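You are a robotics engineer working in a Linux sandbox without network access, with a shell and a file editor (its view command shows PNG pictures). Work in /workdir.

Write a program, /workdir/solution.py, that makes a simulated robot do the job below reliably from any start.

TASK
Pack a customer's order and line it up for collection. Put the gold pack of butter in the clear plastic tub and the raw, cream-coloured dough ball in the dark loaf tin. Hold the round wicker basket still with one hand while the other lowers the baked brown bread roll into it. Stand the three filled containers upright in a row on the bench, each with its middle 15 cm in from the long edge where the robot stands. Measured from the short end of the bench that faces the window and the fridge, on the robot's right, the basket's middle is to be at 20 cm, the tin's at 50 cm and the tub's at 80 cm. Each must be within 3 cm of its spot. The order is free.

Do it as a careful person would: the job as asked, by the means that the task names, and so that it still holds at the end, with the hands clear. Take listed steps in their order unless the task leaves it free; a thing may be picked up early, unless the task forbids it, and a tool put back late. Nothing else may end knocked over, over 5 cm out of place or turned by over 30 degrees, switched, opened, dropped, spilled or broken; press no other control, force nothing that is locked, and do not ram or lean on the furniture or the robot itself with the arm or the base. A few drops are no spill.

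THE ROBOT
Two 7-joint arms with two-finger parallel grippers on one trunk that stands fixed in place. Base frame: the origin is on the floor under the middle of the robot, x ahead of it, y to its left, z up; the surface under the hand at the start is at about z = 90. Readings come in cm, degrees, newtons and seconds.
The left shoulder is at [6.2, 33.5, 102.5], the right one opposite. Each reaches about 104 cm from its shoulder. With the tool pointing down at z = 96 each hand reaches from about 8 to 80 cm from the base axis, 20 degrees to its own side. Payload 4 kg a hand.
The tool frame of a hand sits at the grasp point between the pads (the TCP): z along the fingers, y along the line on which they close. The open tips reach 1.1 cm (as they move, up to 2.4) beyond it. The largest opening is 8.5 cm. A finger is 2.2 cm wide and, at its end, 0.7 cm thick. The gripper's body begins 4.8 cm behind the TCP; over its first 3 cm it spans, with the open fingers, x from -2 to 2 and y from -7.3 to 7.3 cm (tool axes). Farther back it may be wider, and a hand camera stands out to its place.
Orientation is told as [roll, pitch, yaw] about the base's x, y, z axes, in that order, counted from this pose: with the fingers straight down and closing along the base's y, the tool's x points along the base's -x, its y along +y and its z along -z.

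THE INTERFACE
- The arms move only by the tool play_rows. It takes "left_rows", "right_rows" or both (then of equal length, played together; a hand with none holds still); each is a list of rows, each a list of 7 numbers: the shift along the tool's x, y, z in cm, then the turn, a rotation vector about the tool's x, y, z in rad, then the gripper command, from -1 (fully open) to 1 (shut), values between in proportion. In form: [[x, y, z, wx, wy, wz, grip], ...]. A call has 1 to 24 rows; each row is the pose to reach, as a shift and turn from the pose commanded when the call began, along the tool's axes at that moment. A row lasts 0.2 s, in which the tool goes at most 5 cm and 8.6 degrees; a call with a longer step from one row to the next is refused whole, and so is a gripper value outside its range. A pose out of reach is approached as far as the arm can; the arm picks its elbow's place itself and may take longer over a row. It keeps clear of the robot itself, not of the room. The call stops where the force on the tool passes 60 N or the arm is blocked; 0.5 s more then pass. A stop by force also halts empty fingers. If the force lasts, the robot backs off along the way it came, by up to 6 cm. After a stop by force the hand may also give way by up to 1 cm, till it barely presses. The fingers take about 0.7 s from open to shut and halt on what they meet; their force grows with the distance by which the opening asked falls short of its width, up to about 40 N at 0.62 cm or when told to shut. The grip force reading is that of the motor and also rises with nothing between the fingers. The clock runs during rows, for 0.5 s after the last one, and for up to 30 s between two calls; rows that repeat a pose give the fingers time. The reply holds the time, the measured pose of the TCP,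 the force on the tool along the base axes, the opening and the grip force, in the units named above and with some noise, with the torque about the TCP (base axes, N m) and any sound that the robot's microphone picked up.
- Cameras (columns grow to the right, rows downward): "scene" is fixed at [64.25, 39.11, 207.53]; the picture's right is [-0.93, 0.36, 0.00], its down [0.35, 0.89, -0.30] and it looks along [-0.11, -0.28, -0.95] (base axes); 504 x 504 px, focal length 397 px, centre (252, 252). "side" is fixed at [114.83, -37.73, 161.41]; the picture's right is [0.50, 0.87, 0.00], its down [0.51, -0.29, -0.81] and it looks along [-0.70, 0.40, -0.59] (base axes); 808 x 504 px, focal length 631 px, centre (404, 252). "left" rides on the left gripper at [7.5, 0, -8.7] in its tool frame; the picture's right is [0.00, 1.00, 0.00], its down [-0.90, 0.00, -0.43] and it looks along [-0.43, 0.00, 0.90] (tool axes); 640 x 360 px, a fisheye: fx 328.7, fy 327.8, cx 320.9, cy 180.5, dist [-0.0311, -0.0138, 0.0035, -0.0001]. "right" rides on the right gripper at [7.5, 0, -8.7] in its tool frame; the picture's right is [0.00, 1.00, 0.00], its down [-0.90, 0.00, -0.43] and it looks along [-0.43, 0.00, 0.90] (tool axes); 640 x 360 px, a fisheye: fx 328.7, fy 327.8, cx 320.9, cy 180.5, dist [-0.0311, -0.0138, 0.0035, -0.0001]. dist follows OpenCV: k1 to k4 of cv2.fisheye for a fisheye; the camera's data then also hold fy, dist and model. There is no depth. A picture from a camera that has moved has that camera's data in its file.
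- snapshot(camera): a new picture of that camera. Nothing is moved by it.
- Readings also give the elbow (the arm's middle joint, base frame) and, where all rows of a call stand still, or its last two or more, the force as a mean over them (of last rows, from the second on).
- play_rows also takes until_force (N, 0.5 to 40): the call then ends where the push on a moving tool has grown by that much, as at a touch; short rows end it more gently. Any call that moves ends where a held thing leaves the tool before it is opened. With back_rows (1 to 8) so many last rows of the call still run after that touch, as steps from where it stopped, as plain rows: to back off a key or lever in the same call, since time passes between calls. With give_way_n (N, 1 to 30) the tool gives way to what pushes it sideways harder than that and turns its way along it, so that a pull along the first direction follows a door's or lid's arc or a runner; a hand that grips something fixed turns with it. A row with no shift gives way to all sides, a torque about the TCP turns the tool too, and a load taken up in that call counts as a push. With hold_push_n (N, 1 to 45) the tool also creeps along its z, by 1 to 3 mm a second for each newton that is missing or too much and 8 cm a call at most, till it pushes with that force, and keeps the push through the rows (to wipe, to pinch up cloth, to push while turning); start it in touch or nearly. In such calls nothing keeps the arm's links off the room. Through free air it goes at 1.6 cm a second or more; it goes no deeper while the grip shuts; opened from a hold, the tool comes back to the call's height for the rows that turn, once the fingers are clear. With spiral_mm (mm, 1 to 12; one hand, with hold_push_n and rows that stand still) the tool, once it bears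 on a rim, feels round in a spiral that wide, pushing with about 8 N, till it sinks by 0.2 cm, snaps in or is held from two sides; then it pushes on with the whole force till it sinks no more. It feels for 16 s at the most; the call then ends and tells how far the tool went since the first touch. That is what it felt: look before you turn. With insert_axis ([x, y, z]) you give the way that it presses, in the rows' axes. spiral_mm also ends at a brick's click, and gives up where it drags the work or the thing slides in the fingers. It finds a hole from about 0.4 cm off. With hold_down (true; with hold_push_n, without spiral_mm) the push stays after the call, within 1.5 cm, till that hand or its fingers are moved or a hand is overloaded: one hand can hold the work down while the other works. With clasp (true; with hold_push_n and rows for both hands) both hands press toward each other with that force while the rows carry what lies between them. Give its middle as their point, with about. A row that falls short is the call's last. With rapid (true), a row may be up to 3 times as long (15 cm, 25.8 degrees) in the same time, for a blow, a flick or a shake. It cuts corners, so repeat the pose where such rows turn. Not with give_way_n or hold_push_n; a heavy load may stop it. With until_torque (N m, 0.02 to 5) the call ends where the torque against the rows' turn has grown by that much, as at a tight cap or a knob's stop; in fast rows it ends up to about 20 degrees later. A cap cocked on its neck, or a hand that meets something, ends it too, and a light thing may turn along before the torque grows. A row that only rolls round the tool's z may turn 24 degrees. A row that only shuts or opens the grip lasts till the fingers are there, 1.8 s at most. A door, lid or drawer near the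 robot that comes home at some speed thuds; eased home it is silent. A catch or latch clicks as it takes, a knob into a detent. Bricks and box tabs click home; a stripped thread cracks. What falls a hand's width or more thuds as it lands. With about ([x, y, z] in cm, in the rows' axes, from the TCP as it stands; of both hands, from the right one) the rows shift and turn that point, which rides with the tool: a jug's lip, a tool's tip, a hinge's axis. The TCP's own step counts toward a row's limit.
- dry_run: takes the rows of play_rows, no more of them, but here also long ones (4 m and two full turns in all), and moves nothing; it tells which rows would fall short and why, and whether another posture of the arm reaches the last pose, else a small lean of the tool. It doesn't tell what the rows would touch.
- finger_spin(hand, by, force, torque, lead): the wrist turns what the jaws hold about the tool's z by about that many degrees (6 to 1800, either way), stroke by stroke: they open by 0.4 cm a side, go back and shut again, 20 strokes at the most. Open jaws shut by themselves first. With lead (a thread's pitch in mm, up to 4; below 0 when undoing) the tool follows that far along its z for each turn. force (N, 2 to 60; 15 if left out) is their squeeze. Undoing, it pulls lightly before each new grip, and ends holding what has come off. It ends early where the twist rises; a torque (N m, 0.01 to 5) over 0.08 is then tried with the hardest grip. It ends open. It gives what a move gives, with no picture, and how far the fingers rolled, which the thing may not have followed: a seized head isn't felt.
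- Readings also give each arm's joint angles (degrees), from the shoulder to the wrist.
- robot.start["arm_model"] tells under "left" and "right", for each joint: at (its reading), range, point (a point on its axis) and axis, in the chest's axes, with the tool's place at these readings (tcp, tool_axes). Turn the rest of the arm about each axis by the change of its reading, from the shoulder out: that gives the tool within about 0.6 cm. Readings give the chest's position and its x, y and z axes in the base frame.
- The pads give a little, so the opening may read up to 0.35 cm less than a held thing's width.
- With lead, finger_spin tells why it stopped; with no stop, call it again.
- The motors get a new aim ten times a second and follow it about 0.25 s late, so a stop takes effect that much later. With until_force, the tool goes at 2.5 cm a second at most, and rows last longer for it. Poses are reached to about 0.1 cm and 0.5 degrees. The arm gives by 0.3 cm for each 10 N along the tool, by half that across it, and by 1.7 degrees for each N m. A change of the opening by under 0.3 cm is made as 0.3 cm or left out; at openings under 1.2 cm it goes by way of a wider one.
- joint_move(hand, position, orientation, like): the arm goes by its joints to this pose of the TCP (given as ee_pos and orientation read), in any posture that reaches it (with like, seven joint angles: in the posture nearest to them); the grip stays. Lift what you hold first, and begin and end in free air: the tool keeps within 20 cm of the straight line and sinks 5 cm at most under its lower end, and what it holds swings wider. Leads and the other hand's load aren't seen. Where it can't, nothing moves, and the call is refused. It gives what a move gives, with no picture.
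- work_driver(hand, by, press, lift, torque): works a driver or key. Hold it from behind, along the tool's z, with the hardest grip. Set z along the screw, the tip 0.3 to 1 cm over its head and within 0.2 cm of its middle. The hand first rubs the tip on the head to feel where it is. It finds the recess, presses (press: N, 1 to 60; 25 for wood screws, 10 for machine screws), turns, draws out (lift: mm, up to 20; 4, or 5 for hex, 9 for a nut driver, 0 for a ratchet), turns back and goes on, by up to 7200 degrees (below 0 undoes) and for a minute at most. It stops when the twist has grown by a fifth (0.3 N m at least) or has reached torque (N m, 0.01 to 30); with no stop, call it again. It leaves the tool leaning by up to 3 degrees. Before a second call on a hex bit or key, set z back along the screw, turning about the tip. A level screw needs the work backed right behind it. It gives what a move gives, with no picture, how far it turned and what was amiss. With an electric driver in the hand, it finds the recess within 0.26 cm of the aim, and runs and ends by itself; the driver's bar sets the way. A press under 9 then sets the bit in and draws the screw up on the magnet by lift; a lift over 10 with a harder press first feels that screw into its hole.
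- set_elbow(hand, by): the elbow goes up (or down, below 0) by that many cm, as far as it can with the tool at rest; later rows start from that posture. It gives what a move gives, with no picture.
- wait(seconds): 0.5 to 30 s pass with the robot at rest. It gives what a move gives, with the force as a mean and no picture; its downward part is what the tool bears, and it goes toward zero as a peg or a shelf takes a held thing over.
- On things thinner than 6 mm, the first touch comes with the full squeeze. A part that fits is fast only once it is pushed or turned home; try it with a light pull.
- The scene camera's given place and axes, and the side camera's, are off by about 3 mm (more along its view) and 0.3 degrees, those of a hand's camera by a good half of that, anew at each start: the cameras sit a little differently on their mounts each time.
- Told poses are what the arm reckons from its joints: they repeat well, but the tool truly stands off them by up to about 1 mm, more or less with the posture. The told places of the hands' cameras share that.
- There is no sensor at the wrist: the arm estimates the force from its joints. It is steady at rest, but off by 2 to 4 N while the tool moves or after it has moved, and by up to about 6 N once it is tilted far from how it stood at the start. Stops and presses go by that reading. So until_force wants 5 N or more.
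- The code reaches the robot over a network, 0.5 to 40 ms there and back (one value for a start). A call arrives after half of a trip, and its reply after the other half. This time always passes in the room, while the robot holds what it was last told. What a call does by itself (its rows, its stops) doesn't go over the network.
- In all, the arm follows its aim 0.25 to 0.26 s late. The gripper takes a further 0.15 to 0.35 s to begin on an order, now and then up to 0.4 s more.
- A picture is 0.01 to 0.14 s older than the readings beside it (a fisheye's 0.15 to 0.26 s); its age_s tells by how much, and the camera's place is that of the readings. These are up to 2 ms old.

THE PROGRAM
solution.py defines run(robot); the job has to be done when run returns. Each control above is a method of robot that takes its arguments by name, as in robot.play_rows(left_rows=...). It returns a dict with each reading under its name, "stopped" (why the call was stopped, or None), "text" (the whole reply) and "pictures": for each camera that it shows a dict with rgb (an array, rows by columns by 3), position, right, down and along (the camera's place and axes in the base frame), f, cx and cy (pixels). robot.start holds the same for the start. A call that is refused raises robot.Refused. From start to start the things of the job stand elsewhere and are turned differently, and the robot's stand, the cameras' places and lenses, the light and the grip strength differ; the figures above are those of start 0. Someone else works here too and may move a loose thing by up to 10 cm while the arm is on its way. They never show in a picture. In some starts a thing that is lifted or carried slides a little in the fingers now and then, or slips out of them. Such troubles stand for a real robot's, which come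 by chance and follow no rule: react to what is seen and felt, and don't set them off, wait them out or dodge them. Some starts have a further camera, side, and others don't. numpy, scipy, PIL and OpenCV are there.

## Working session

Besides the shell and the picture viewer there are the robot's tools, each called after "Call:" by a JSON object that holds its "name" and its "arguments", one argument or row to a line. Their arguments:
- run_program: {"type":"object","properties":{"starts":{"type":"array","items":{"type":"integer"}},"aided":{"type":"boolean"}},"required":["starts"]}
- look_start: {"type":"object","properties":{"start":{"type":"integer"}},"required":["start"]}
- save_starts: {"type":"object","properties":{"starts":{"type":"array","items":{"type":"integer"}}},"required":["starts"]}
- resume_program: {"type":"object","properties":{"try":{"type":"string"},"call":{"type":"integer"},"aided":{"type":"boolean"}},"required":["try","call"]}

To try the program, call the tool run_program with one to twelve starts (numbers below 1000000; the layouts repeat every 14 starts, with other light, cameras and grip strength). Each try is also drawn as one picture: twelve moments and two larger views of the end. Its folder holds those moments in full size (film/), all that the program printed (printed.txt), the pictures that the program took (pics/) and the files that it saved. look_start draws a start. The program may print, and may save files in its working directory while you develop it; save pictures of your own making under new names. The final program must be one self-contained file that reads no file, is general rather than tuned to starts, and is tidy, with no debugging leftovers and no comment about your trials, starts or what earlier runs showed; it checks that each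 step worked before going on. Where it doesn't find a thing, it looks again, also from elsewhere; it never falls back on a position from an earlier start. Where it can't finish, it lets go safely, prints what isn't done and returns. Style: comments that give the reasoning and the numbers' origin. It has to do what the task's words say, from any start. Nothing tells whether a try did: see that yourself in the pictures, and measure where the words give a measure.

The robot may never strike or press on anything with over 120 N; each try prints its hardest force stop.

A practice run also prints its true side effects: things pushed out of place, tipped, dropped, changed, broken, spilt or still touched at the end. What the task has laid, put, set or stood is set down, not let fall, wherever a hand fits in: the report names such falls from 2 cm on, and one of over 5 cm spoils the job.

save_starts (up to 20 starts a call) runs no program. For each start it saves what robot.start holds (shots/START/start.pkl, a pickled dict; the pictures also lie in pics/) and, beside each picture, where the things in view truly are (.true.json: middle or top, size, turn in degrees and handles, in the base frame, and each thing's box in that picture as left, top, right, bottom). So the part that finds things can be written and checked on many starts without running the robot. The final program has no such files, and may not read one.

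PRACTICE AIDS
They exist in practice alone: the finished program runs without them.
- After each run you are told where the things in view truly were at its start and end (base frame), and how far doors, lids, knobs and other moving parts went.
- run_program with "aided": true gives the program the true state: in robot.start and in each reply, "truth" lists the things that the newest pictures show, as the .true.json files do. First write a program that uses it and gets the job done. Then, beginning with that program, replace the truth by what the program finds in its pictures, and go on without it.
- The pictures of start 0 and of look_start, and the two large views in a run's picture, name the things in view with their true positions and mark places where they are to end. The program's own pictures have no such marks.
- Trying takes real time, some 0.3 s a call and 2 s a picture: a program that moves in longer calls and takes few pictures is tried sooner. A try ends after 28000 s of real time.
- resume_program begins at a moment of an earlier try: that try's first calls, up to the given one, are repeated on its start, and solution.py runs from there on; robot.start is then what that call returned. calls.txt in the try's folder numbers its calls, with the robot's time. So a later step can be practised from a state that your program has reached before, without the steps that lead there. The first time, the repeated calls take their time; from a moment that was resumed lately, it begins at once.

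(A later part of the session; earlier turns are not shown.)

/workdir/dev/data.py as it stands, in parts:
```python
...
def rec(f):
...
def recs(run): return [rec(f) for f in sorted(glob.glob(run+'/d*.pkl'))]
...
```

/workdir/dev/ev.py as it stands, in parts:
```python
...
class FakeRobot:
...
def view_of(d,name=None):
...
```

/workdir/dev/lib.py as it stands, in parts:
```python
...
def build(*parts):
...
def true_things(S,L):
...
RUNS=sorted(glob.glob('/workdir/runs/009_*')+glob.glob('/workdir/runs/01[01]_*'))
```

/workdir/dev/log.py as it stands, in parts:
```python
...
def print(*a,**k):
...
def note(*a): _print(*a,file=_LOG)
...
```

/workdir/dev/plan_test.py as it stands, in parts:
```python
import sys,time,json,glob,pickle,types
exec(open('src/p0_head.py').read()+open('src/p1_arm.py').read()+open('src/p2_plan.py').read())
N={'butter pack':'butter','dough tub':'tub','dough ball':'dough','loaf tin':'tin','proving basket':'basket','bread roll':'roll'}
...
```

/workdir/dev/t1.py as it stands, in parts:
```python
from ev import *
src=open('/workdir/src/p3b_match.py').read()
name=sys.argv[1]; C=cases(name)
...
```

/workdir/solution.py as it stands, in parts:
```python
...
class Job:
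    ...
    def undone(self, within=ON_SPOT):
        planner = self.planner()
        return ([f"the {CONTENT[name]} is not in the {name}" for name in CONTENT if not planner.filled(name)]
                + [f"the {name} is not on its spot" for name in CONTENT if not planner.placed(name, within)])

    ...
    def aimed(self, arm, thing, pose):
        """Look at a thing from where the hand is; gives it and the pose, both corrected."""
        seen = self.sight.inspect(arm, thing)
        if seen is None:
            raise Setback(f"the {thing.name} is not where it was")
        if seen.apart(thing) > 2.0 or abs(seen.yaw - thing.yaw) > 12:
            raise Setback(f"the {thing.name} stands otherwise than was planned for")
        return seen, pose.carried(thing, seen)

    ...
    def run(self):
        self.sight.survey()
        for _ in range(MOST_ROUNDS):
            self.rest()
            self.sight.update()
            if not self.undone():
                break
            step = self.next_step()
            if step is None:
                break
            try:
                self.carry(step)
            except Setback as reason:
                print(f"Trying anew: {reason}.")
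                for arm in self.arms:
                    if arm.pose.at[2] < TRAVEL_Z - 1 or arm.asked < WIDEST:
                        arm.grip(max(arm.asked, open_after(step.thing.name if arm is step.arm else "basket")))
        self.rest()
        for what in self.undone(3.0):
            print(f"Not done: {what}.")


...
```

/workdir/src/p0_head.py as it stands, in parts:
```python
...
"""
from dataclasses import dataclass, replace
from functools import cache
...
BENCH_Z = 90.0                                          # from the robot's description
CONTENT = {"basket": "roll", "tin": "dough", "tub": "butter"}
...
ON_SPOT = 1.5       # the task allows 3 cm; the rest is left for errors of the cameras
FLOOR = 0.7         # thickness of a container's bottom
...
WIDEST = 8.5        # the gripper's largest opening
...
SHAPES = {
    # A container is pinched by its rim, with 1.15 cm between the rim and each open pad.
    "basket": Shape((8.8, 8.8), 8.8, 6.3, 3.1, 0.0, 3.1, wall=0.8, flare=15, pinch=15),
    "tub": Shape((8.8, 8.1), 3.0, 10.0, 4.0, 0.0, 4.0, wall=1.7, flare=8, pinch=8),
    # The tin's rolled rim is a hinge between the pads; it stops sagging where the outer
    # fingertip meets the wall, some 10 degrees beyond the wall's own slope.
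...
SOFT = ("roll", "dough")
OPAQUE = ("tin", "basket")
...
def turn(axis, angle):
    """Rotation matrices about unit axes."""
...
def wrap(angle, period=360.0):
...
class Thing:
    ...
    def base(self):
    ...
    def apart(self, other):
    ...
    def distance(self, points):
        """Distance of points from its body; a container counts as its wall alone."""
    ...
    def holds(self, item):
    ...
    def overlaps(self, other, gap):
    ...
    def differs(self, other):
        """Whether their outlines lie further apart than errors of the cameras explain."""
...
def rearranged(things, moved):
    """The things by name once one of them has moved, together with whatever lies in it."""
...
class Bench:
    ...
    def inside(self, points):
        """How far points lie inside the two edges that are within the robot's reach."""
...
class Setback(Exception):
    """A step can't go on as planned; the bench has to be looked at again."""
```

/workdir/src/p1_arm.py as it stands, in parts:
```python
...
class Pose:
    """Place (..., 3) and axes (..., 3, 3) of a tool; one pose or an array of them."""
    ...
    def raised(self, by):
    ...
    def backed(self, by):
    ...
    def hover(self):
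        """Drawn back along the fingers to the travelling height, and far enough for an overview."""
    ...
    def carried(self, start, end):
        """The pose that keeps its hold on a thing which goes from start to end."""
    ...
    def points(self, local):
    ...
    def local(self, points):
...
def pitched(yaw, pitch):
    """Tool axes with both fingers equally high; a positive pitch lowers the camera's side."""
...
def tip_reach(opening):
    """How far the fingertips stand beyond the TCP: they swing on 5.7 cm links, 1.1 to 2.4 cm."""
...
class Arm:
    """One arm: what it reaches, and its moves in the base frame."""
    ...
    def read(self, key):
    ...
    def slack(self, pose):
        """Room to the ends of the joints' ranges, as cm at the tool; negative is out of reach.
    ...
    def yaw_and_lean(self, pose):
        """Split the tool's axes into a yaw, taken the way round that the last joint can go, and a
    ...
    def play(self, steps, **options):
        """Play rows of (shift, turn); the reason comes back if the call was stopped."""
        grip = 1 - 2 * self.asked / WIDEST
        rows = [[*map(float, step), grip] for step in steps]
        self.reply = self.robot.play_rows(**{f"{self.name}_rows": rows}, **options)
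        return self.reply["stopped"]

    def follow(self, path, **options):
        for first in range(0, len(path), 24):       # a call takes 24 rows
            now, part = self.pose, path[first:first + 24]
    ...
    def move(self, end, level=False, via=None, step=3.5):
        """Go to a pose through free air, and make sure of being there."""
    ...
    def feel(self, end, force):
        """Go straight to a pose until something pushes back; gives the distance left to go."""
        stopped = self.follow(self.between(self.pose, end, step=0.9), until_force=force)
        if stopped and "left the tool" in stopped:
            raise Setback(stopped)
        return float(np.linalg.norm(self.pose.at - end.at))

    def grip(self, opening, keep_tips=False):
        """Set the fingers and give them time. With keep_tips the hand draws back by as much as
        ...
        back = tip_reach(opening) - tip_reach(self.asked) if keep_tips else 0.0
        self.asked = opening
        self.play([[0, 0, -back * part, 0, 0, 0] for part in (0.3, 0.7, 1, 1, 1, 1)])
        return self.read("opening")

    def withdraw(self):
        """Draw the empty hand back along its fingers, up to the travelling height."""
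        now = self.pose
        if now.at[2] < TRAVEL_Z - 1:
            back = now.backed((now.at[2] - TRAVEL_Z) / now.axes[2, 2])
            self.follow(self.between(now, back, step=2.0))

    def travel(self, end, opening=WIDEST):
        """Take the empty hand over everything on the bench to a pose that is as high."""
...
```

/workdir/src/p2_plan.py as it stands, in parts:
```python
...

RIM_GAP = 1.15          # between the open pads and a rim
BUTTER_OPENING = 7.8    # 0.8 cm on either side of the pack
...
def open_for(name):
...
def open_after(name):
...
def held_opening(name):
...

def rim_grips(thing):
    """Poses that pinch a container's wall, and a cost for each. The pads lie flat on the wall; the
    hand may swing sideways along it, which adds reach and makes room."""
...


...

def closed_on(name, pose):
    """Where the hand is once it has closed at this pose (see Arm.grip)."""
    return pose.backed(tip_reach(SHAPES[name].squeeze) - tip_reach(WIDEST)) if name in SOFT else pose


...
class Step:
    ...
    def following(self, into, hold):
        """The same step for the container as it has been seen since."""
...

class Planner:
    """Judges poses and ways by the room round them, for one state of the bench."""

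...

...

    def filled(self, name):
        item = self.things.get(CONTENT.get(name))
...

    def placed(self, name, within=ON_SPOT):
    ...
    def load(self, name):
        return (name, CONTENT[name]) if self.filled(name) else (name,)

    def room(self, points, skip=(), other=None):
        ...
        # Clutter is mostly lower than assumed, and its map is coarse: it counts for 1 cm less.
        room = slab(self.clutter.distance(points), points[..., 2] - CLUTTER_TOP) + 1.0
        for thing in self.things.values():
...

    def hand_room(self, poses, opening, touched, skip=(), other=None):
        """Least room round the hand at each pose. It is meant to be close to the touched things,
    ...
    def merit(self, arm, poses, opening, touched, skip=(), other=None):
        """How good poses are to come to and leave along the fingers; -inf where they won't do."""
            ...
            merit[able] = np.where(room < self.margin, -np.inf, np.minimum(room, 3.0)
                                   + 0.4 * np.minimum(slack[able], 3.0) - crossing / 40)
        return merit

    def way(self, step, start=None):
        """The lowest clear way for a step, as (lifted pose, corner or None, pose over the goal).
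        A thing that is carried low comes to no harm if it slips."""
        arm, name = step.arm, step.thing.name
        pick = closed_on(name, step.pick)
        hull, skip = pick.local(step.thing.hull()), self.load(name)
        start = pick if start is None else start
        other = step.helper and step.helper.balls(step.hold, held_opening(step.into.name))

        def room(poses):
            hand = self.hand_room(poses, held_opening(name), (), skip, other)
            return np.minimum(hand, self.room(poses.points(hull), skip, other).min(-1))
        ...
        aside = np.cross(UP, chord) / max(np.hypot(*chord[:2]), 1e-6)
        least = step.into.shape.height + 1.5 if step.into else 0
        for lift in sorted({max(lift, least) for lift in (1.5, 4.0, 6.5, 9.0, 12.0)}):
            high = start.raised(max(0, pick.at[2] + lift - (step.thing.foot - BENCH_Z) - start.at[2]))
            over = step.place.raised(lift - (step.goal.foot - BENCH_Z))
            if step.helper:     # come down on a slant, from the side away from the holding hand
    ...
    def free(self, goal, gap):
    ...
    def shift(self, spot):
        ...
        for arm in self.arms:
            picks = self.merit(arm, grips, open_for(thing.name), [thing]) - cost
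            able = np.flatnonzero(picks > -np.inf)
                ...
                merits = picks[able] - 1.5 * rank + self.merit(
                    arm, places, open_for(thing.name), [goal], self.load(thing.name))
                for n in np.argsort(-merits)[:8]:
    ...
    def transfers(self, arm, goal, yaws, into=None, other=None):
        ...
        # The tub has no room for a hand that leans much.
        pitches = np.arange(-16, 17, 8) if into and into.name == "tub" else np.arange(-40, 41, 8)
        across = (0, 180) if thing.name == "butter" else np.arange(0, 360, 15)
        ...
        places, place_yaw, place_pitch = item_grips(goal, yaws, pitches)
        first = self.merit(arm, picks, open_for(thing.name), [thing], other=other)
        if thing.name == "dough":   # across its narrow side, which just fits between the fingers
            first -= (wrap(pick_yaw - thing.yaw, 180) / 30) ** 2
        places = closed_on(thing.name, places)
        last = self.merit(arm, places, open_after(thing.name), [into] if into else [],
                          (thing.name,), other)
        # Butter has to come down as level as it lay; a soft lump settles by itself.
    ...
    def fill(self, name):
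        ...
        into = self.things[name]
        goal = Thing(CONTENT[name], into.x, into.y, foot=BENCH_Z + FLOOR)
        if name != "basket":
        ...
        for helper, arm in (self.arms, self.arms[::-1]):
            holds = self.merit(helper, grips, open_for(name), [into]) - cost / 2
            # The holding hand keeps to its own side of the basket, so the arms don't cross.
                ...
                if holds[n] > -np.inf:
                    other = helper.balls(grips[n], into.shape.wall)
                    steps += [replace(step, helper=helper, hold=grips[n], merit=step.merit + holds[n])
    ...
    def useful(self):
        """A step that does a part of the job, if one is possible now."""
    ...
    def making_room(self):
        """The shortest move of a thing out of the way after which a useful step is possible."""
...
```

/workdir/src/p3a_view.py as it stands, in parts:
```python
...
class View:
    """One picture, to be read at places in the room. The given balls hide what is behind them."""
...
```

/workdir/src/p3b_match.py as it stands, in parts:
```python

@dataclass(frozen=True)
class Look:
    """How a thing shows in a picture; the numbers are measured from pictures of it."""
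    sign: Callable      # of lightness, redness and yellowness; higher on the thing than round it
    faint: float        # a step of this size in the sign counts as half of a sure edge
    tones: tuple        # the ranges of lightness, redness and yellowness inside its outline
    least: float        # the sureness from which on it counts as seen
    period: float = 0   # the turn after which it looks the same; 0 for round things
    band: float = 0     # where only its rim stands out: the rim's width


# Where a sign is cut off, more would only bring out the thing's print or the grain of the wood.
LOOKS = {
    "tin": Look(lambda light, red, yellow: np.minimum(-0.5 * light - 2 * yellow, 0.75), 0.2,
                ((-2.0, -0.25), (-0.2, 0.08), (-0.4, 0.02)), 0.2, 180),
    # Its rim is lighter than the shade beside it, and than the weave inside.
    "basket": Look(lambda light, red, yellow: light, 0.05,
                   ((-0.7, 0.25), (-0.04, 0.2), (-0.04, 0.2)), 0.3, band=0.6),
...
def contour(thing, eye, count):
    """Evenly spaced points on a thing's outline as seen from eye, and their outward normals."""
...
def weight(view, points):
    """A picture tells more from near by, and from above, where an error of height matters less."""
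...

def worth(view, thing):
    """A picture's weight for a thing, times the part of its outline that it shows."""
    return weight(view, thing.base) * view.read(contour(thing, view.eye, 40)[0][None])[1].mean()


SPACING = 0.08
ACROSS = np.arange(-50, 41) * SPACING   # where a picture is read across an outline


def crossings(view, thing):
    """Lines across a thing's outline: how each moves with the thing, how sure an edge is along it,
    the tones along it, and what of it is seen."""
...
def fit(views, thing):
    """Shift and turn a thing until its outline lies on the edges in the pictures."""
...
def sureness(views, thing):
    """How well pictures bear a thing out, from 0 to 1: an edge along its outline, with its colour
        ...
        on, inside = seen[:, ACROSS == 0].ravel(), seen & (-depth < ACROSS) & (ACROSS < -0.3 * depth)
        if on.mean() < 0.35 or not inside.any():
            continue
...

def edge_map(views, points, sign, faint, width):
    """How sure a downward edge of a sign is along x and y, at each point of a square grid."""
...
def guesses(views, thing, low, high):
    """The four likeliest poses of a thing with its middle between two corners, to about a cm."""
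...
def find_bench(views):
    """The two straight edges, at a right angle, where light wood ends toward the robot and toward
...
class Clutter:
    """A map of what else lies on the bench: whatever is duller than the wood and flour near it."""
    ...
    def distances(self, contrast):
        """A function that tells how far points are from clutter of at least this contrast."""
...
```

View /workdir/tmp/a.png

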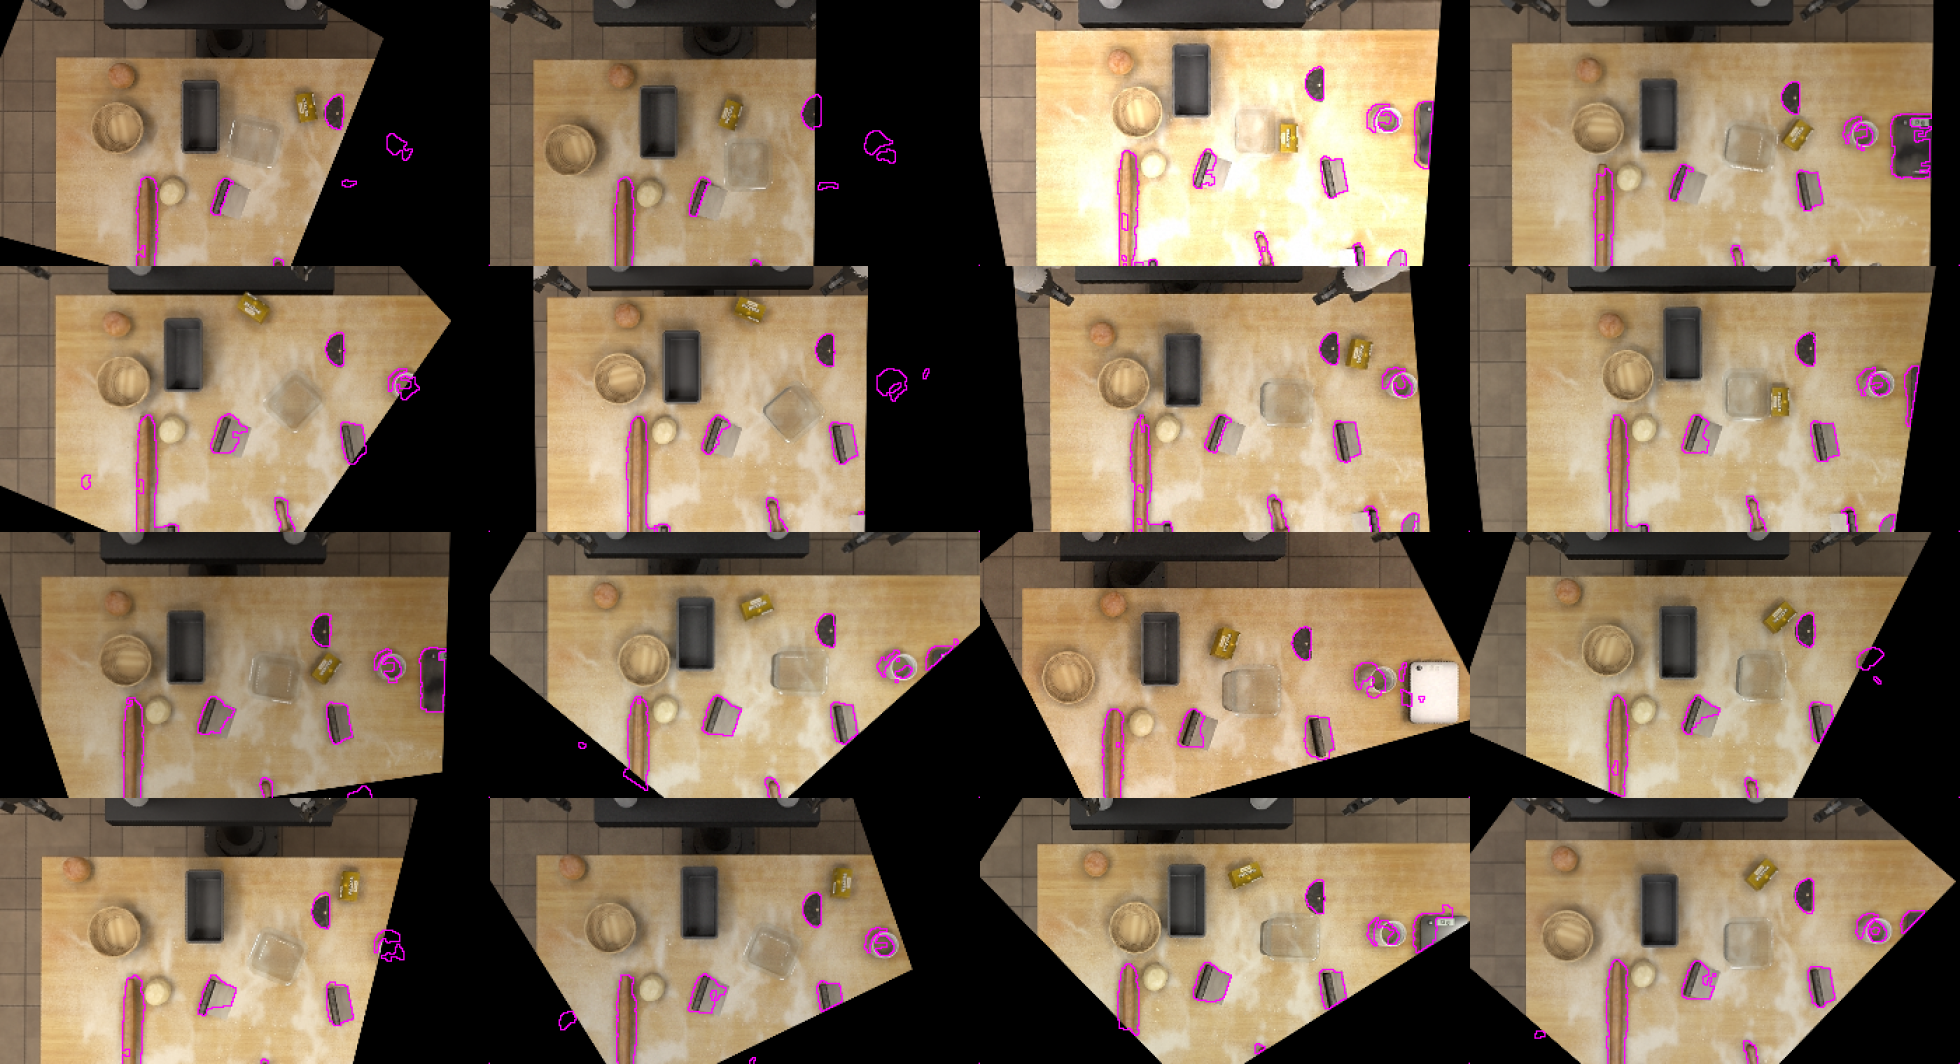

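```bash
cd /workdir && cat > src/p3c_sight.py <<'E'
# Places of the left hand (x, y, yaw; the right one mirrors them) for a look over the bench: first
# along the near edge and its corner, then further afield.
VIEWPOINTS = (((40, 16, 0), (40, 34, 25)), ((56, 14, 0), (56, 36, 20), (42, 54, 40)))
VIEW_Z = BENCH_Z + 33       # the hand's camera then sees some 90 by 45 cm
NEAR = 15.0                 # someone else moves a thing by 10 cm at the most


class Sight:
    """What is known of the bench, kept up to date from pictures."""

    def __init__(self, robot, arms):
        self.robot, self.arms = robot, arms
        self.fixed = [camera for camera in ("scene", "side") if camera in robot.start["pictures"]]
        self.bench, self.clutter = None, Clutter()
        self.things = {}
        self.evidence = {name: [] for name in LOOKS}    # its best pictures since a thing last moved
        self.sighted = set()        # the things that the latest look has borne out

    def views(self, cameras, load=None):
        self.robot.wait(seconds=0.5)        # a picture is up to 0.26 s older than its camera's place
        balls = [arm.balls(arm.pose, arm.read("opening"), arm.read("elbow")) for arm in self.arms]
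        if load is not None:
            balls.append((np.vstack([load, load.mean(0)]), np.r_[np.full(len(load), 0.6), 2.6]))
        balls = [np.concatenate(parts) for parts in zip(*balls)]
        return [View(self.robot.snapshot(camera=camera)["pictures"][camera], balls) for camera in cameras]

    def settled(self, thing):
        """A thing at the height where it would rest; None where it can't be."""
        others = [other for other in self.things.values() if other.name != thing.name]
        if self.bench.inside(thing.base) < 1:
            return None
        if thing.name in CONTENT:
            firm = [other for other in others if other.name in CONTENT and other.name in self.sighted]
            return None if any(other.overlaps(thing, -1.5) for other in firm) else thing
        return replace(thing, foot=BENCH_Z + FLOOR * any(other.holds(thing) for other in others))

    def search(self, views, name, around):
        """The best match of a thing, near a place or else on the whole bench, and its sureness."""
        low, high = self.bench.corner[:2], (100, 85)        # as far as the arms reach
        if around:
            low, high = around.base[:2] - NEAR, around.base[:2] + NEAR
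        best, most = None, 0.0
        for stance in [key[len(name):] for key in SHAPES if key.startswith(name)]:
            found = guesses(views, Thing(name, 0, 0, stance=stance), low, high)
            for guess in filter(None, map(self.settled, found)):
                telling = best_views(views, guess)
                match = truest(telling, guess)
                sure = sureness(telling, match) - (0.05 if stance else 0)
                if sure > most:
                    best, most = match, sure
            if most > 0.45:
                break
        return best, most

    def track(self, views, name, everywhere):
        """See whether a thing is still where it was, else where it is, and measure its place."""
        look, prior = LOOKS[name], self.things.get(name)
        self.sighted.discard(name)
        for view in views:
            view.screens = [self.things[screen] for screen in OPAQUE if screen in self.things]
        found, sure, packed = None, 0.0, bool(prior) and prior.foot > BENCH_Z
        if prior:
            telling = best_views(views, prior)
            if not telling:
                return
            match = fit(telling, prior)
            sure = sureness(telling, match)
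            # Nothing in an empty container has its content's colour, so there a faint outline does.
            if sure > (0.15 if packed else look.least):
                found = match
        if not found or not (packed or sure > 0.6):
            match, rival = self.search(views, name, None if everywhere else prior)
            if rival > max(look.least + 0.05, sure + 0.12):
                found = match
        if not found:
            return
        if prior and not prior.differs(found):
            found = prior
        else:
            self.evidence[name] = []
        self.evidence[name] = best_views(set(self.evidence[name] + views), found)
        found = truest(self.evidence[name], found)
        if prior:       # of the yaws at which it looks the same, the one nearest to what was known
            found = replace(found, yaw=prior.yaw + wrap(found.yaw - prior.yaw, look.period or 1e-6))
        self.things = rearranged(self.things, self.settled(found) or found)
        self.sighted.add(name)

    def take_in(self, views):
        self.sighted = set()
        for name in LOOKS:      # the containers come first, as they may hide or hold the rest
            self.track(views, name, everywhere=True)
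        self.clutter.update(views, self.things.values(), self.bench)

    def views_at_rest(self):
        for arm in self.arms:
            arm.withdraw()
        for arm in self.arms:
            arm.visit(arm.rest)
        return self.views(self.fixed + [arm.name for arm in self.arms])

    def update(self):
        """Take the hands out of the way and look with all cameras."""
        self.take_in(self.views_at_rest())

    def survey(self):
        """Look over the bench with the hands' cameras too, and further afield if need be."""
        views = []
        for viewpoints in VIEWPOINTS:
            for arm in self.arms:
                for x, y, yaw in viewpoints:
                    arm.visit(Pose(np.array([x, arm.side * y, VIEW_Z]), pitched(arm.side * yaw, 0)))
                    views += self.views([arm.name])
                arm.visit(arm.rest)
            last = self.views_at_rest()
            self.bench = self.bench or find_bench(views + last)
            if self.bench:
                self.take_in(views + last)
                sighted = self.sighted
                self.take_in(last)      # in case a thing was moved in the meantime
                self.sighted |= sighted
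                if len(self.sighted) == len(LOOKS):
                    return
        # What was seen being packed is still taken to be there; anything else is lost.
        self.things = {name: thing for name, thing in self.things.items()
                       if name in self.sighted or thing.foot > BENCH_Z}

    def inspect(self, arm, names, load=None):
        """Look at some things from where a hand is; load is the hull of what it carries."""
        views = self.views([arm.name, "scene"], load)
        for name in LOOKS:
            if name in names and name in self.things:
                self.track(views, name, everywhere=False)

    def expect(self, moved):
        """A thing has been put somewhere; older pictures of it and of what it holds are void."""
        things = rearranged(self.things, moved)
        for name, thing in things.items():
            if thing is not self.things[name] or thing.holds(moved):
                self.evidence[name] = []
        self.things = things


E
python3 - <<'E'
s=open('src/p3b_match.py').read()
s=s.replace('''def worth(view, thing):
    """A picture's weight for a thing, times the part of its outline that it shows."""
    return weight(view, thing.base) * view.read(contour(thing, view.eye, 40)[0][None])[1].mean()
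''','''def worth(view, thing):
    """A picture's weight for a thing, by how much of its outline it shows; under a third is no use."""
    shown = view.read(contour(thing, view.eye, 40)[0][None])[1].mean()
    return weight(view, thing.base) * shown if shown > 0.35 else 0.0


def best_views(views, thing):
    """The few pictures that tell most about a thing."""
    ranked = sorted(((worth(view, thing), view) for view in views), key=lambda each: -each[0])
    return [view for value, view in ranked[:5] if value > 0.15 * ranked[0][0]]
''')
s=s.replace("        if on.mean() < 0.35 or not inside.any():","        if on.sum() < 16 or not inside.any():")
s=s.replace('''def edge_map(''','''def truest(views, thing):
    """A thing fitted to pictures. The tub's sides differ by only 1.4 cm, and a pack that stands up
    is hard to read from afar, so these are also tried at a quarter turn."""
    match = fit(views, thing)
    if thing.name == "tub" or thing.stance:
        turned = fit(views, replace(match, yaw=match.yaw + 90))
        if sureness(views, turned) > sureness(views, match) + 0.02:
            return turned
    return match


def edge_map(''')
open('src/p3b_match.py','w').write(s)

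s=open('src/p1_arm.py').read()
s=s.replace('''        self.reply = self.robot.play_rows(**{f"{self.name}_rows": rows}, **options)
''','''        try:
            self.reply = self.robot.play_rows(**{f"{self.name}_rows": rows}, **options)
        except self.robot.Refused as refusal:
            return f"a move was refused ({refusal})"
''')
s=s.replace('''    def withdraw(self):''','''    def holding(self):
        """Whether something is between the fingers. Empty ones read up to 0.5 N, and a soft thing
        gives only 1 to 2 N, so a low reading is taken again."""
        for _ in range(3):
            if self.read("finger_force") > 0.7 and self.read("opening") > 0.3:
                return True
            self.reply = self.robot.wait(seconds=0.5)
        return False

    def withdraw(self):''')
s=s.replace('''        self.asked = opening
        self.move(end)
''','''        self.asked = opening
        self.move(end)

    def visit(self, end):
        """Travel to a pose where it doesn't matter much if the hand falls short."""
        if np.linalg.norm(self.pose.at - end.at) > 2:
            with suppress(Setback):
                self.travel(end)

''')
s=s.replace('''        if stopped and "left the tool" in stopped:
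            raise Setback(stopped)''','''        if stopped and "left the tool" in stopped:
            raise Setback(stopped)''')
open('src/p1_arm.py','w').write(s)
s=open('src/p0_head.py').read()
s=s.replace("from dataclasses import","from contextlib import suppress\nfrom dataclasses import")
open('src/p0_head.py','w').write(s)

s=open('src/p2_plan.py').read()
a=s.index('RIM_GAP ='); b=s.index('def rim_grips')
s=s[:a]+s[b:]
s=s.replace('''def closed_on(name, pose):
    """Where the hand is once it has closed at this pose (see Arm.grip)."""
    return pose.backed(tip_reach(SHAPES[name].squeeze) - tip_reach(WIDEST)) if name in SOFT else pose
''','''def closed_on(thing, pose):
    """Where the hand is once it has closed at this pose (see Arm.grip)."""
    shape = thing.shape
    return pose.backed(tip_reach(shape.squeeze) - tip_reach(shape.gape)) if thing.name in SOFT else pose
''')
a=s.index('class Planner:'); b=s.index('    def filled(self')
s=s[:a]+'''@dataclass(frozen=True)
class Planner:
    """Judges poses and ways by the room round them, for one state of the bench."""
    arms: tuple
    bench: Bench
    things: dict
    clutter: Callable       # gives the distance of points from it, as seen from above
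    margin: float           # the least room that is accepted
    failed: list            # poses of the hand in steps that went wrong

    def after(self, moved):
        return replace(self, things=rearranged(self.things, moved))

'''+s[b:]
s=s.replace('''        return (name, CONTENT[name]) if self.filled(name) else (name,)
''','''        """The names of a thing and of what lies in it."""
        holder = self.things[name]
        return (name, *(item.name for item in self.things.values()
                        if item.name not in CONTENT and holder.holds(item)))
''')
s=s.replace("self.clutter.distance(points)","self.clutter(points)")
s=s.replace('''                                   + 0.4 * np.minimum(slack[able], 3.0) - crossing / 40)
''','''                                   + 0.4 * np.minimum(slack[able], 3.0) - crossing / 40)
        for pose in self.failed:    # what went wrong once is tried in another way, if there is one
            alike = np.linalg.norm(poses.axes - pose.axes, axis=(-2, -1)) < 0.15    # within 6 degrees
            merit -= 3.0 * (alike & (np.linalg.norm(poses.at - pose.at, axis=-1) < 2))
''')
s=s.replace('''    def way(self, step, start=None):''','''    def way(self, step):''')
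s=s.replace('''        arm, name = step.arm, step.thing.name
        pick = closed_on(name, step.pick)
        hull, skip = pick.local(step.thing.hull()), self.load(name)
        start = pick if start is None else start
        other = step.helper and step.helper.balls(step.hold, held_opening(step.into.name))
''','''        arm, thing = step.arm, step.thing
        start = closed_on(thing, step.pick)
        hull, skip = start.local(thing.hull()), self.load(thing.name)
        other = step.helper and step.helper.balls(step.hold, step.into.shape.held)
''')
s=s.replace("self.hand_room(poses, held_opening(name), (), skip, other)","self.hand_room(poses, thing.shape.held, (), skip, other)")
s=s.replace("        least = step.into.shape.height + 1.5 if step.into else 0\n","        least = step.into.shape.height + 2.2 if step.into else 0    # it may slide in the fingers\n")
s=s.replace("            high = start.raised(max(0, pick.at[2] + lift - (step.thing.foot - BENCH_Z) - start.at[2]))\n","            high = start.raised(lift - (thing.foot - BENCH_Z))\n")
s=s.replace("self.merit(arm, grips, open_for(thing.name), [thing])","self.merit(arm, grips, thing.shape.gape, [thing])")
s=s.replace("arm, places, open_for(thing.name), [goal]","arm, places, thing.shape.release, [goal]")
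s=s.replace("self.merit(arm, picks, open_for(thing.name), [thing], other=other)","self.merit(arm, picks, thing.shape.gape, [thing], other=other)")
s=s.replace("closed_on(thing.name, places)","closed_on(thing, places)")
s=s.replace("""self.merit(arm, places, open_after(thing.name), [into] if into else [],
                          (thing.name,), other)""","""self.merit(arm, places, thing.shape.release, [into] if into else [], [thing.name], other)""")
s=s.replace("goal = Thing(CONTENT[name], into.x, into.y, foot=BENCH_Z + FLOOR)","goal = replace(self.things[CONTENT[name]], x=into.x, y=into.y, foot=BENCH_Z + FLOOR)")
s=s.replace("self.merit(helper, grips, open_for(name), [into])","self.merit(helper, grips, into.shape.gape, [into])")
s=s.replace("helper.balls(grips[n], into.shape.wall)","helper.balls(grips[n], into.shape.held)")
s=s.replace("np.arange(-40, 41, 8)","np.arange(-48, 49, 8)")
open('src/p2_plan.py','w').write(s)
E
cat > src/p4_job.py <<'E'
# ------------------------------------------------------------------------------------------------
# Doing the job
# ------------------------------------------------------------------------------------------------

MOST_ROUNDS = 30    # the job takes six to eight steps when nothing goes wrong
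# Least room and least contrast of clutter. A tight fit is taken only where nothing else is left,
# and after that a faint patch on the bench is taken for shade.
STANDARDS = ((1.0, 0.2), (0.3, 0.2), (0.3, 0.5))


def touch(thing):
    """The push that ends a move: twice the error of the reading, or less than dents soft food."""
    return 6.0 if thing.name in SOFT else 8.0


class Job:
    def __init__(self, robot):
        self.arms = (Arm(robot, "left"), Arm(robot, "right"))
        self.sight = Sight(robot, self.arms)
        self.failed = []
        self.standard = STANDARDS[0]

    def planner(self, margin):
        sight = self.sight
        clutter = sight.clutter.distances(self.standard[1])
        return Planner(self.arms, sight.bench, sight.things, clutter, margin, self.failed)

    def undone(self, within=ON_SPOT):
        planner = self.planner(0)
        return ([f"the {CONTENT[name]} is not in the {name}" for name in CONTENT if not planner.filled(name)]
                + [f"the {name} is not on its spot" for name in CONTENT if not planner.placed(name, within)])

    def next_step(self):
        for self.standard in STANDARDS if self.undone() else ():
            planner = self.planner(self.standard[0])
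            step = planner.useful() or planner.making_room()
            if step:
                return step
        return None

    def aimed(self, thing, pose):
        """A thing as the latest look shows it, and the pose that goes with it, if the plan holds."""
        if thing.name not in self.sight.sighted:
            raise Setback(f"the {thing.name} is not to be seen where it was")
        seen = self.sight.things[thing.name]
        turned = abs(seen.yaw - thing.yaw) > (35 if thing.name in SOFT else 12)
        if seen.apart(thing) > 2.0 or turned or seen.stance != thing.stance:
            raise Setback(f"the {thing.name} stands otherwise than was planned for")
        if thing.name in SOFT:      # all but round, so the hand needn't turn with it
            seen = replace(seen, yaw=thing.yaw)
        return seen, pose.carried(thing, seen)

    def approach(self, arm, thing, pose):
        """Bring the open hand close over a thing, looking on the way; gives both as corrected."""
        arm.travel(pose.hover(), thing.shape.gape)
        self.sight.inspect(arm, [thing.name])
        thing, pose = self.aimed(thing, pose)
        arm.move(pose.backed(6.0), step=2.0)
        self.sight.inspect(arm, LOOKS)
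        return self.aimed(thing, pose)

    def take(self, arm, thing, pose):
        shape, soft = thing.shape, thing.name in SOFT
        if arm.feel(pose, touch(thing)) > 0.7:
            raise Setback(f"the hand met something on its way to the {thing.name}")
        opening = arm.grip(shape.squeeze, keep_tips=soft)
        width = shape.wall or 2 * shape.half[1]     # the pads give by up to 0.35 cm
        if not arm.holding() or not (soft or width - 0.45 < opening < width + 0.6):
            raise Setback(f"the fingers didn't close on the {thing.name}")

    def set_down(self, arm, thing, place):
        """Lower what is held until it stands; gives by how much that was too early."""
        # A soft thing creeps down in the grip by about 0.5 cm; a firm one is set down by touch.
        return arm.feel(place.raised(0.4 if thing.name in SOFT else -0.25), touch(thing))

    def let_go(self, arm, thing):
        arm.grip(max(arm.asked, thing.shape.release))
        arm.withdraw()

    def deliver(self, step, high, via, over):
        """Take a held thing to its place; gives the step as it was carried out."""
        arm, thing = step.arm, step.thing
        arm.move(high, step=1.5)
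        if not arm.holding():
            raise Setback(f"the {thing.name} didn't come along")
        arm.move(over, level=True, via=via, step=2.5)
        if step.into and not step.helper:
            load = arm.pose.points(closed_on(thing, step.pick).local(thing.hull()))
            self.sight.inspect(arm, [step.into.name], load)
            into, over = self.aimed(step.into, over)
            step = step.following(into, None)
            arm.move(over, step=1.5)
        if step.helper and not step.helper.holding():
            raise Setback(f"the {step.into.name} is no longer held")
        # A thing that has slid in the fingers stands early, a container's rim by up to 3.5 cm.
        if self.set_down(arm, thing, step.place) > (3.5 if thing.name in CONTENT else 2.0):
            raise Setback(f"the {thing.name} met something on its way down")
        return step

    def put_back(self, step, high, via):
        """Return a thing the way it came; if that is barred, lower it where it is."""
        arm, pick = step.arm, closed_on(step.thing, step.pick)
        with suppress(Setback):
            if arm.holding():
                arm.move(arm.pose.raised(max(0, high.at[2] - arm.pose.at[2])), step=1.5)
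                away = np.linalg.norm(arm.pose.at - step.place.at) < np.linalg.norm(arm.pose.at - high.at)
                arm.move(high, level=True, via=via if away else None, step=2.5)
        with suppress(Setback):
            if arm.holding():
                self.set_down(arm, step.thing, arm.pose.raised(pick.at[2] - arm.pose.at[2]))

    def carry(self, step):
        arm = step.arm
        if step.helper:
            step = step.following(*self.approach(step.helper, step.into, step.hold))
            self.take(step.helper, step.into, step.hold)
        elif step.into:     # the container is measured while nothing blocks the view
            arm.travel(step.place.hover())
            self.sight.inspect(arm, [step.into.name])
            step = step.following(self.aimed(step.into, step.place)[0], None)
        thing, pick = self.approach(arm, step.thing, step.pick)
        step = replace(step, thing=thing, pick=pick)
        planner = self.planner(0)
        still = not step.into.differs(planner.things[step.into.name]) if step.into else planner.free(step.goal, 0)
        way = still and planner.way(step)
        if not way:
            raise Setback(f"the way for the {thing.name} has changed")
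        self.take(arm, thing, pick)
        try:
            step = self.deliver(step, *way)
        except Setback:
            self.put_back(step, *way[:2])
            self.sight.expect(thing)
            raise
        self.let_go(arm, thing)
        self.sight.expect(step.goal)
        arm.move(step.place.hover())
        self.sight.inspect(arm, [thing.name, step.into and step.into.name])

    def attempt(self, step):
        try:
            self.carry(step)
        except Setback as reason:
            print(f"Trying anew: {reason}.")
            self.failed += [step.pick, step.place]
            self.let_go(step.arm, step.thing)
        if step.helper:
            self.let_go(step.helper, step.into)

    def run(self):
        sight, surveyed = self.sight, True
        sight.survey()
        if sight.bench is None:
            print("Nothing is done: the bench's edges are not to be seen.")
            return
        for _ in range(MOST_ROUNDS):
            step = self.next_step()
            if step:
                self.attempt(step)
                sight.update()
            elif surveyed:
                break
            # A close look over everything: for what has gone missing, and before the job is left.
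            surveyed = not step or not sight.sighted.issuperset(sight.things)
            if surveyed:
                sight.survey()
        for what in self.undone(3.0) + [f"the {name} is not to be seen" for name in LOOKS
                                        if name not in sight.sighted]:
            print(f"Not done: {what}.")


def run(robot):
    Job(robot).run()
E
cat > dev/mk.sh <<'E'
cd /workdir
P="src/p0_head.py src/p1_arm.py src/p3a_view.py src/p3b_match.py src/p3c_sight.py src/p2_plan.py src/p4_job.py"
case $1 in
 dev) cat $P dev/log.py dev/rec.py $2 > solution.py;;
 final) cat $P > solution.py;;
esac
python3 -c "import ast;ast.parse(open('solution.py').read())"; wc -l solution.py
E
cat > dev/rec.py <<'E'
import pickle, time as _t
_N=[0]
_views=Sight.views
def _v(s,cameras,load=None):
    V=_views(s,cameras,load)
    for v,c in zip(V,cameras):
        _N[0]+=1; v.tag='%03d%s'%(_N[0],c[:2]); p=dict(v.camera); p['png']=cv2.imencode('.jpg',p.pop('rgb'),[1,97])[1]
        pickle.dump(dict(pic=p,cam=c,load=load,things={k:(t.x,t.y,t.yaw,t.foot,t.stance) for k,t in s.things.items()},
            arms={a.name:(a.pose.at,a.pose.axes,a.read('opening'),a.read('elbow')) for a in s.arms}),open('d%03d.pkl'%_N[0],'wb'))
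    note('  look',[v.tag for v in V]); return V
Sight.views=_v
_track=Sight.track
def _tr(s,views,name,everywhere):
    p=s.things.get(name); t0=_t.process_time(); _track(s,views,name,everywhere); t=s.things.get(name)
    if t is None: note('    %s NONE'%name); return
    moved=p is not None and t.apart(p)>1.2
    note('    %s%s %s %.1f %.1f y%.0f d%.1f sure %.2f %s%s %.1fs'%(name,t.stance,'ok' if name in s.sighted else 'UNSEEN',t.x,t.y,t.yaw,t.apart(p) if p else 0,sureness(best_views(views,t),t),[v.tag for v in s.evidence[name]],' MOVED' if moved else '',_t.process_time()-t0))
Sight.track=_tr
_run=Job.run
def _r(s):
    _run(s); b=s.sight.bench; note('BENCH',b.corner,b.yaw); note('END',{k:(round(t.x,1),round(t.y,1)) for k,t in s.sight.things.items()},'cpu %.0f'%_t.process_time())
Job.run=_r
E
sh dev/mk.sh dev
cat > dev/off.py <<'E'
# offline: first survey from recordings, then the whole plan
from lib import *
import types
from dataclasses import replace
S=build('p0_head','p1_arm','p3a_view','p3b_match','p3c_sight','p2_plan','p4_job')
import ev; ev.S=S
def desc(st):
    f=lambda a,p:'(%.0f %.0f y%.0f l%.0f)'%(p.at[0],p.at[1],a.yaw_and_lean(p)[0],np.degrees(np.linalg.norm(a.yaw_and_lean(p)[1])))
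    return '%s %s%s'%(st.arm.name[0],st.thing.name,'>'+st.into.name if st.into else '')
def job(run):
    R=recs(run); k=[i for i,d in enumerate(R) if d['tag']=='update'][0]; ds=R[:k+1]
    V=[ev.view_of(d)[0] for d in ds]; T=true_things(S,ds[-1]['truth'])
    J=S.Job(types.SimpleNamespace(start=ev.FakeRobot.start)); s=J.sight; t=time.time()
    s.bench=S.find_bench(V); s.take_in(V); s.take_in(V[4:])
    out='%s %.0fs '%(run[14:],time.time()-t)+' '.join('%s%s %.1f/%.0f'%(n[:3],s.things[n].stance,s.things[n].apart(T[n]),S.wrap(s.things[n].yaw-T[n].yaw,180)*(n in('tub','tin','butter'))) if n in s.sighted else n+' MISSING' for n in S.LOOKS)+'\n    '
    t=time.time()
    for _ in range(12):
        st=J.next_step()
        if not st: break
        out+=desc(st)+('' if J.standard==S.STANDARDS[0] else str(J.standard))+', '; s.expect(st.goal)
    return out+str(J.undone())+' %.0fs'%(time.time()-t)
if __name__=='__main__':
    import multiprocessing as mp
    cv2.setNumThreads(1)
    for o in mp.Pool(2).imap(job,RUNS): print(o,flush=True)
E
export OMP_NUM_THREADS=1 OPENBLAS_NUM_THREADS=1; python3 dev/off.py
```

```text
1440 solution.py
009_start1 7s tin 0.4/0 bas 0.5/0 tub 0.4/-0 but 0.4/2 rol 0.4/0 dou 0.7/-0
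    r roll>basket, r basket, r tin, l tub, r dough>tin, l butter>tub, [] 1s
010_start12 7s tin 0.3/0 bas 0.1/-0 tub 0.3/1 but 0.2/2 rol 0.2/0 dou 0.5/-0
    l roll>basket, r basket, l tin, l dough>tin, l butter>tub, l tub, [] 1s
010_start13 6s tin 0.1/1 bas 0.4/-0 tub 0.0/1 but 0.2/2 rol 0.2/0 dou 0.4/-0
    l roll>basket, r basket, r tin, r dough>tin, l butter>tub, l tub, [] 1s
010_start2 6s tin 0.1/-1 bas 0.8/-0 tub 0.3/-1 but 0.6/-0 rol 0.5/0 dou 0.7/-0
    r roll>basket, r basket, r tin, r dough>tin, l butter>tub, l tub, [] 1s
010_start7 6s tin 0.3/0 bas 0.6/-0 tub 0.3/1 but 0.3/5 rol 0.2/0 dou 0.7/-0
    r basket, r roll>basket, r tin, r dough>tin, l butter, l tub, l butter>tub, [] 3s
010_start8 7s tin 0.1/0 bas 0.3/-0 tub 0.2/-2 but 0.3/1 rol 0.1/0 dou 0.5/-0
    r roll>basket, r basket, l tin, l tub, l dough>tin, l butter>tub, [] 1s
010_start9 7s tin 0.1/0 bas 0.2/-0 tub 0.1/2 but 0.4/2 rol 0.0/0 dou 0.5/-0
    r roll>basket, r basket, r tin, l tub, r dough>tin, l butter>tub, [] 1s
011_start10 10s tin 0.2/0 bas 0.5/0 tub 0.3/1 but 0.2/2 rol 0.3/0 dou 0.6/-0
    r roll>basket, r basket, r tin, r dough>tin, l butter>tub, l tub, [] 1s
011_start11 11s tin 0.1/0 bas 0.3/0 tub 0.1/-0 but 0.2/-1 rol 0.1/0 dou 0.4/-0
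    r roll>basket, r basket, r tin, r dough>tin, l butter>tub, l tub, [] 1s
011_start14 10s tin 0.2/0 bas 0.3/0 tub 0.4/-1 but 0.4/4 rol 0.4/0 dou 0.5/0
    r roll>basket, r basket, l tin, l tub, l dough>tin, l butter>tub, [] 1s
011_start22 14s tin 0.3/0 bas 0.2/-0 tub 0.4/0 but 0.6/-1 rol 0.2/0 dou 0.4/-0
    r roll>basket, r basket, l tin, l tub, r dough>tin, l butter>tub, [] 1s
011_start23 10s tin 0.1/0 bas 0.4/-0 tub 0.4/-0 but 0.5/0 rol 0.2/0 dou 0.8/-0
    r roll>basket, r basket, r tin, l tub, r dough>tin, l butter>tub, [] 1s
011_start3 10s tin 0.2/0 bas 0.1/0 tub 0.0/-1 but 0.3/3 rol 0.4/0 dou 0.2/-0
    r roll>basket, r basket, l tin, r dough>tin, l butter>tub, l tub, [] 1s
011_start35 10s tin 0.0/0 bas 0.1/-0 tub 0.2/0 but 0.0/-0 rol 0.1/0 dou 0.0/-0
    r basket, r roll>basket, r tin, r dough>tin, l butter, l tub, l butter>tub, [] 3s
011_start4 10s tin 0.2/0 bas 0.3/0 tub 0.2/-1 but 0.2/2 rol 0.4/0 dou 0.4/0
    r roll>basket, r basket, l tin, r dough>tin, l butter>tub, l tub, [] 1s
011_start47 10s tin 0.2/0 bas 0.1/-0 tub 0.4/-0 but 0.2/-0 rol 0.1/0 dou 0.8/-0
    r roll>basket, r basket, r tin, l tub, r dough>tin, l butter>tub, [] 1s
011_start5 9s tin 0.3/0 bas 0.2/-0 tub 0.4/0 but 0.3/0 rol 0.2/0 dou 0.2/-0
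    r roll>basket, r basket, r tin, l tub, r dough>tin, l butter>tub, [] 1s
011_start59 9s tin 0.2/0 bas 0.4/0 tub 0.3/-1 but 0.1/2 rol 0.2/0 dou 0.5/0
    r roll>basket, r basket, l tin, r dough>tin, l butter>tub, l tub, [] 1s
011_start6 10s tin 0.3/0 bas 0.3/-0 tub 0.5/0 but 0.4/2 rol 0.2/0 dou 0.5/-0
    r roll>basket, r basket, r tin, r dough>tin, l butter>tub, l tub, [] 1s
```

Call:
{"name": "run_program", "arguments": {
  "starts": [60,61,62]
}}

```text
start 60: the program ran to its end; ended at 359 s after 248 calls; force stops 0; side effects: none; picture: runs/012_start60/film.png
truly, at the start (base frame, cm): butter pack middle [45.4, 35.1, 92.0], turned 135.0 degrees; dough tub middle [66.2, 26.2, 95.0], turned -4.0 degrees; dough ball middle [78.2, -12.9, 92.1]; loaf tin middle [54.8, -1.1, 93.5], turned 180.0 degrees; proving basket middle [57.4, -25.2, 93.2], turned 166.0 degrees; bread roll middle [36.1, -39.9, 92.3]
truly, at the end (base frame, cm): butter pack middle [45.3, 25.3, 92.4], turned 91.0 degrees; dough tub middle [45.3, 25.6, 95.0], turned 0.0 degrees; dough ball middle [45.9, -5.1, 92.9]; loaf tin middle [45.8, -5.3, 93.5], turned 180.0 degrees; proving basket middle [45.5, -35.4, 93.2], turned 156.0 degrees; bread roll middle [45.8, -35.4, 92.9]; bowl scraper middle [50.0, 44.7, 90.2], turned 180.0 degrees
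Trying anew: the hand met something on its way to the dough.

start 61: the program ran to its end; ended at 317 s after 224 calls; force stops 0; side effects: none; picture: runs/012_start61/film.png
truly, at the start (base frame, cm): butter pack middle [46.0, 49.4, 92.0], turned -6.0 degrees; dough tub middle [70.4, 24.5, 95.0], turned 67.0 degrees; bench top top [101.0, 43.0, 90.0], turned 180.0 degrees; dough ball middle [83.2, -17.9, 92.1]; loaf tin middle [53.7, -0.3, 93.5], turned 180.0 degrees; proving basket middle [62.3, -31.4, 93.2], turned -164.0 degrees; bread roll middle [40.0, -46.6, 92.3]
truly, at the end (base frame, cm): butter pack middle [50.0, 19.7, 92.4], turned 1.0 degrees; dough tub middle [50.0, 19.6, 95.0], turned 90.0 degrees; bench top top [101.0, 43.0, 90.0], turned 180.0 degrees; dough ball middle [50.3, -10.3, 93.0]; loaf tin middle [49.8, -10.6, 93.5], turned 180.0 degrees; proving basket middle [50.0, -40.8, 93.2], turned -164.0 degrees; bread roll middle [49.7, -41.2, 92.9]; bowl scraper middle [55.0, 39.7, 90.2], turned 180.0 degrees
truly, parts that move: kitchen scale tare button slides from 0 (shut) to 2 (open) mm: -0 at the start, -0 to -0 on the way, -0 at the end

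start 62: the program ran to its end; ended at 326 s after 223 calls; force stops 0; side effects: none; picture: runs/012_start62/film.png
truly, at the start (base frame, cm): butter pack middle [43.1, 29.0, 92.0], turned 138.0 degrees; dough tub middle [67.0, 22.0, 95.0], turned 180.0 degrees; dough ball middle [78.2, -12.9, 92.1]; loaf tin middle [56.0, -7.5, 93.5], turned 180.0 degrees; proving basket middle [64.6, -39.0, 93.2], turned 74.0 degrees; bread roll middle [37.1, -41.1, 92.3]
truly, at the end (base frame, cm): butter pack middle [45.1, 24.0, 92.4], turned 88.0 degrees; dough tub middle [45.0, 24.3, 95.0], turned -180.0 degrees; bench top top [96.0, 48.0, 90.0], turned 180.0 degrees; dough ball middle [45.2, -5.6, 92.6]; loaf tin middle [45.1, -5.5, 93.5], turned -180.0 degrees; proving basket middle [45.5, -35.7, 93.2], turned 85.0 degrees; bread roll middle [45.1, -36.1, 92.9]; bowl scraper middle [50.0, 44.7, 90.2], turned 180.0 degrees
```

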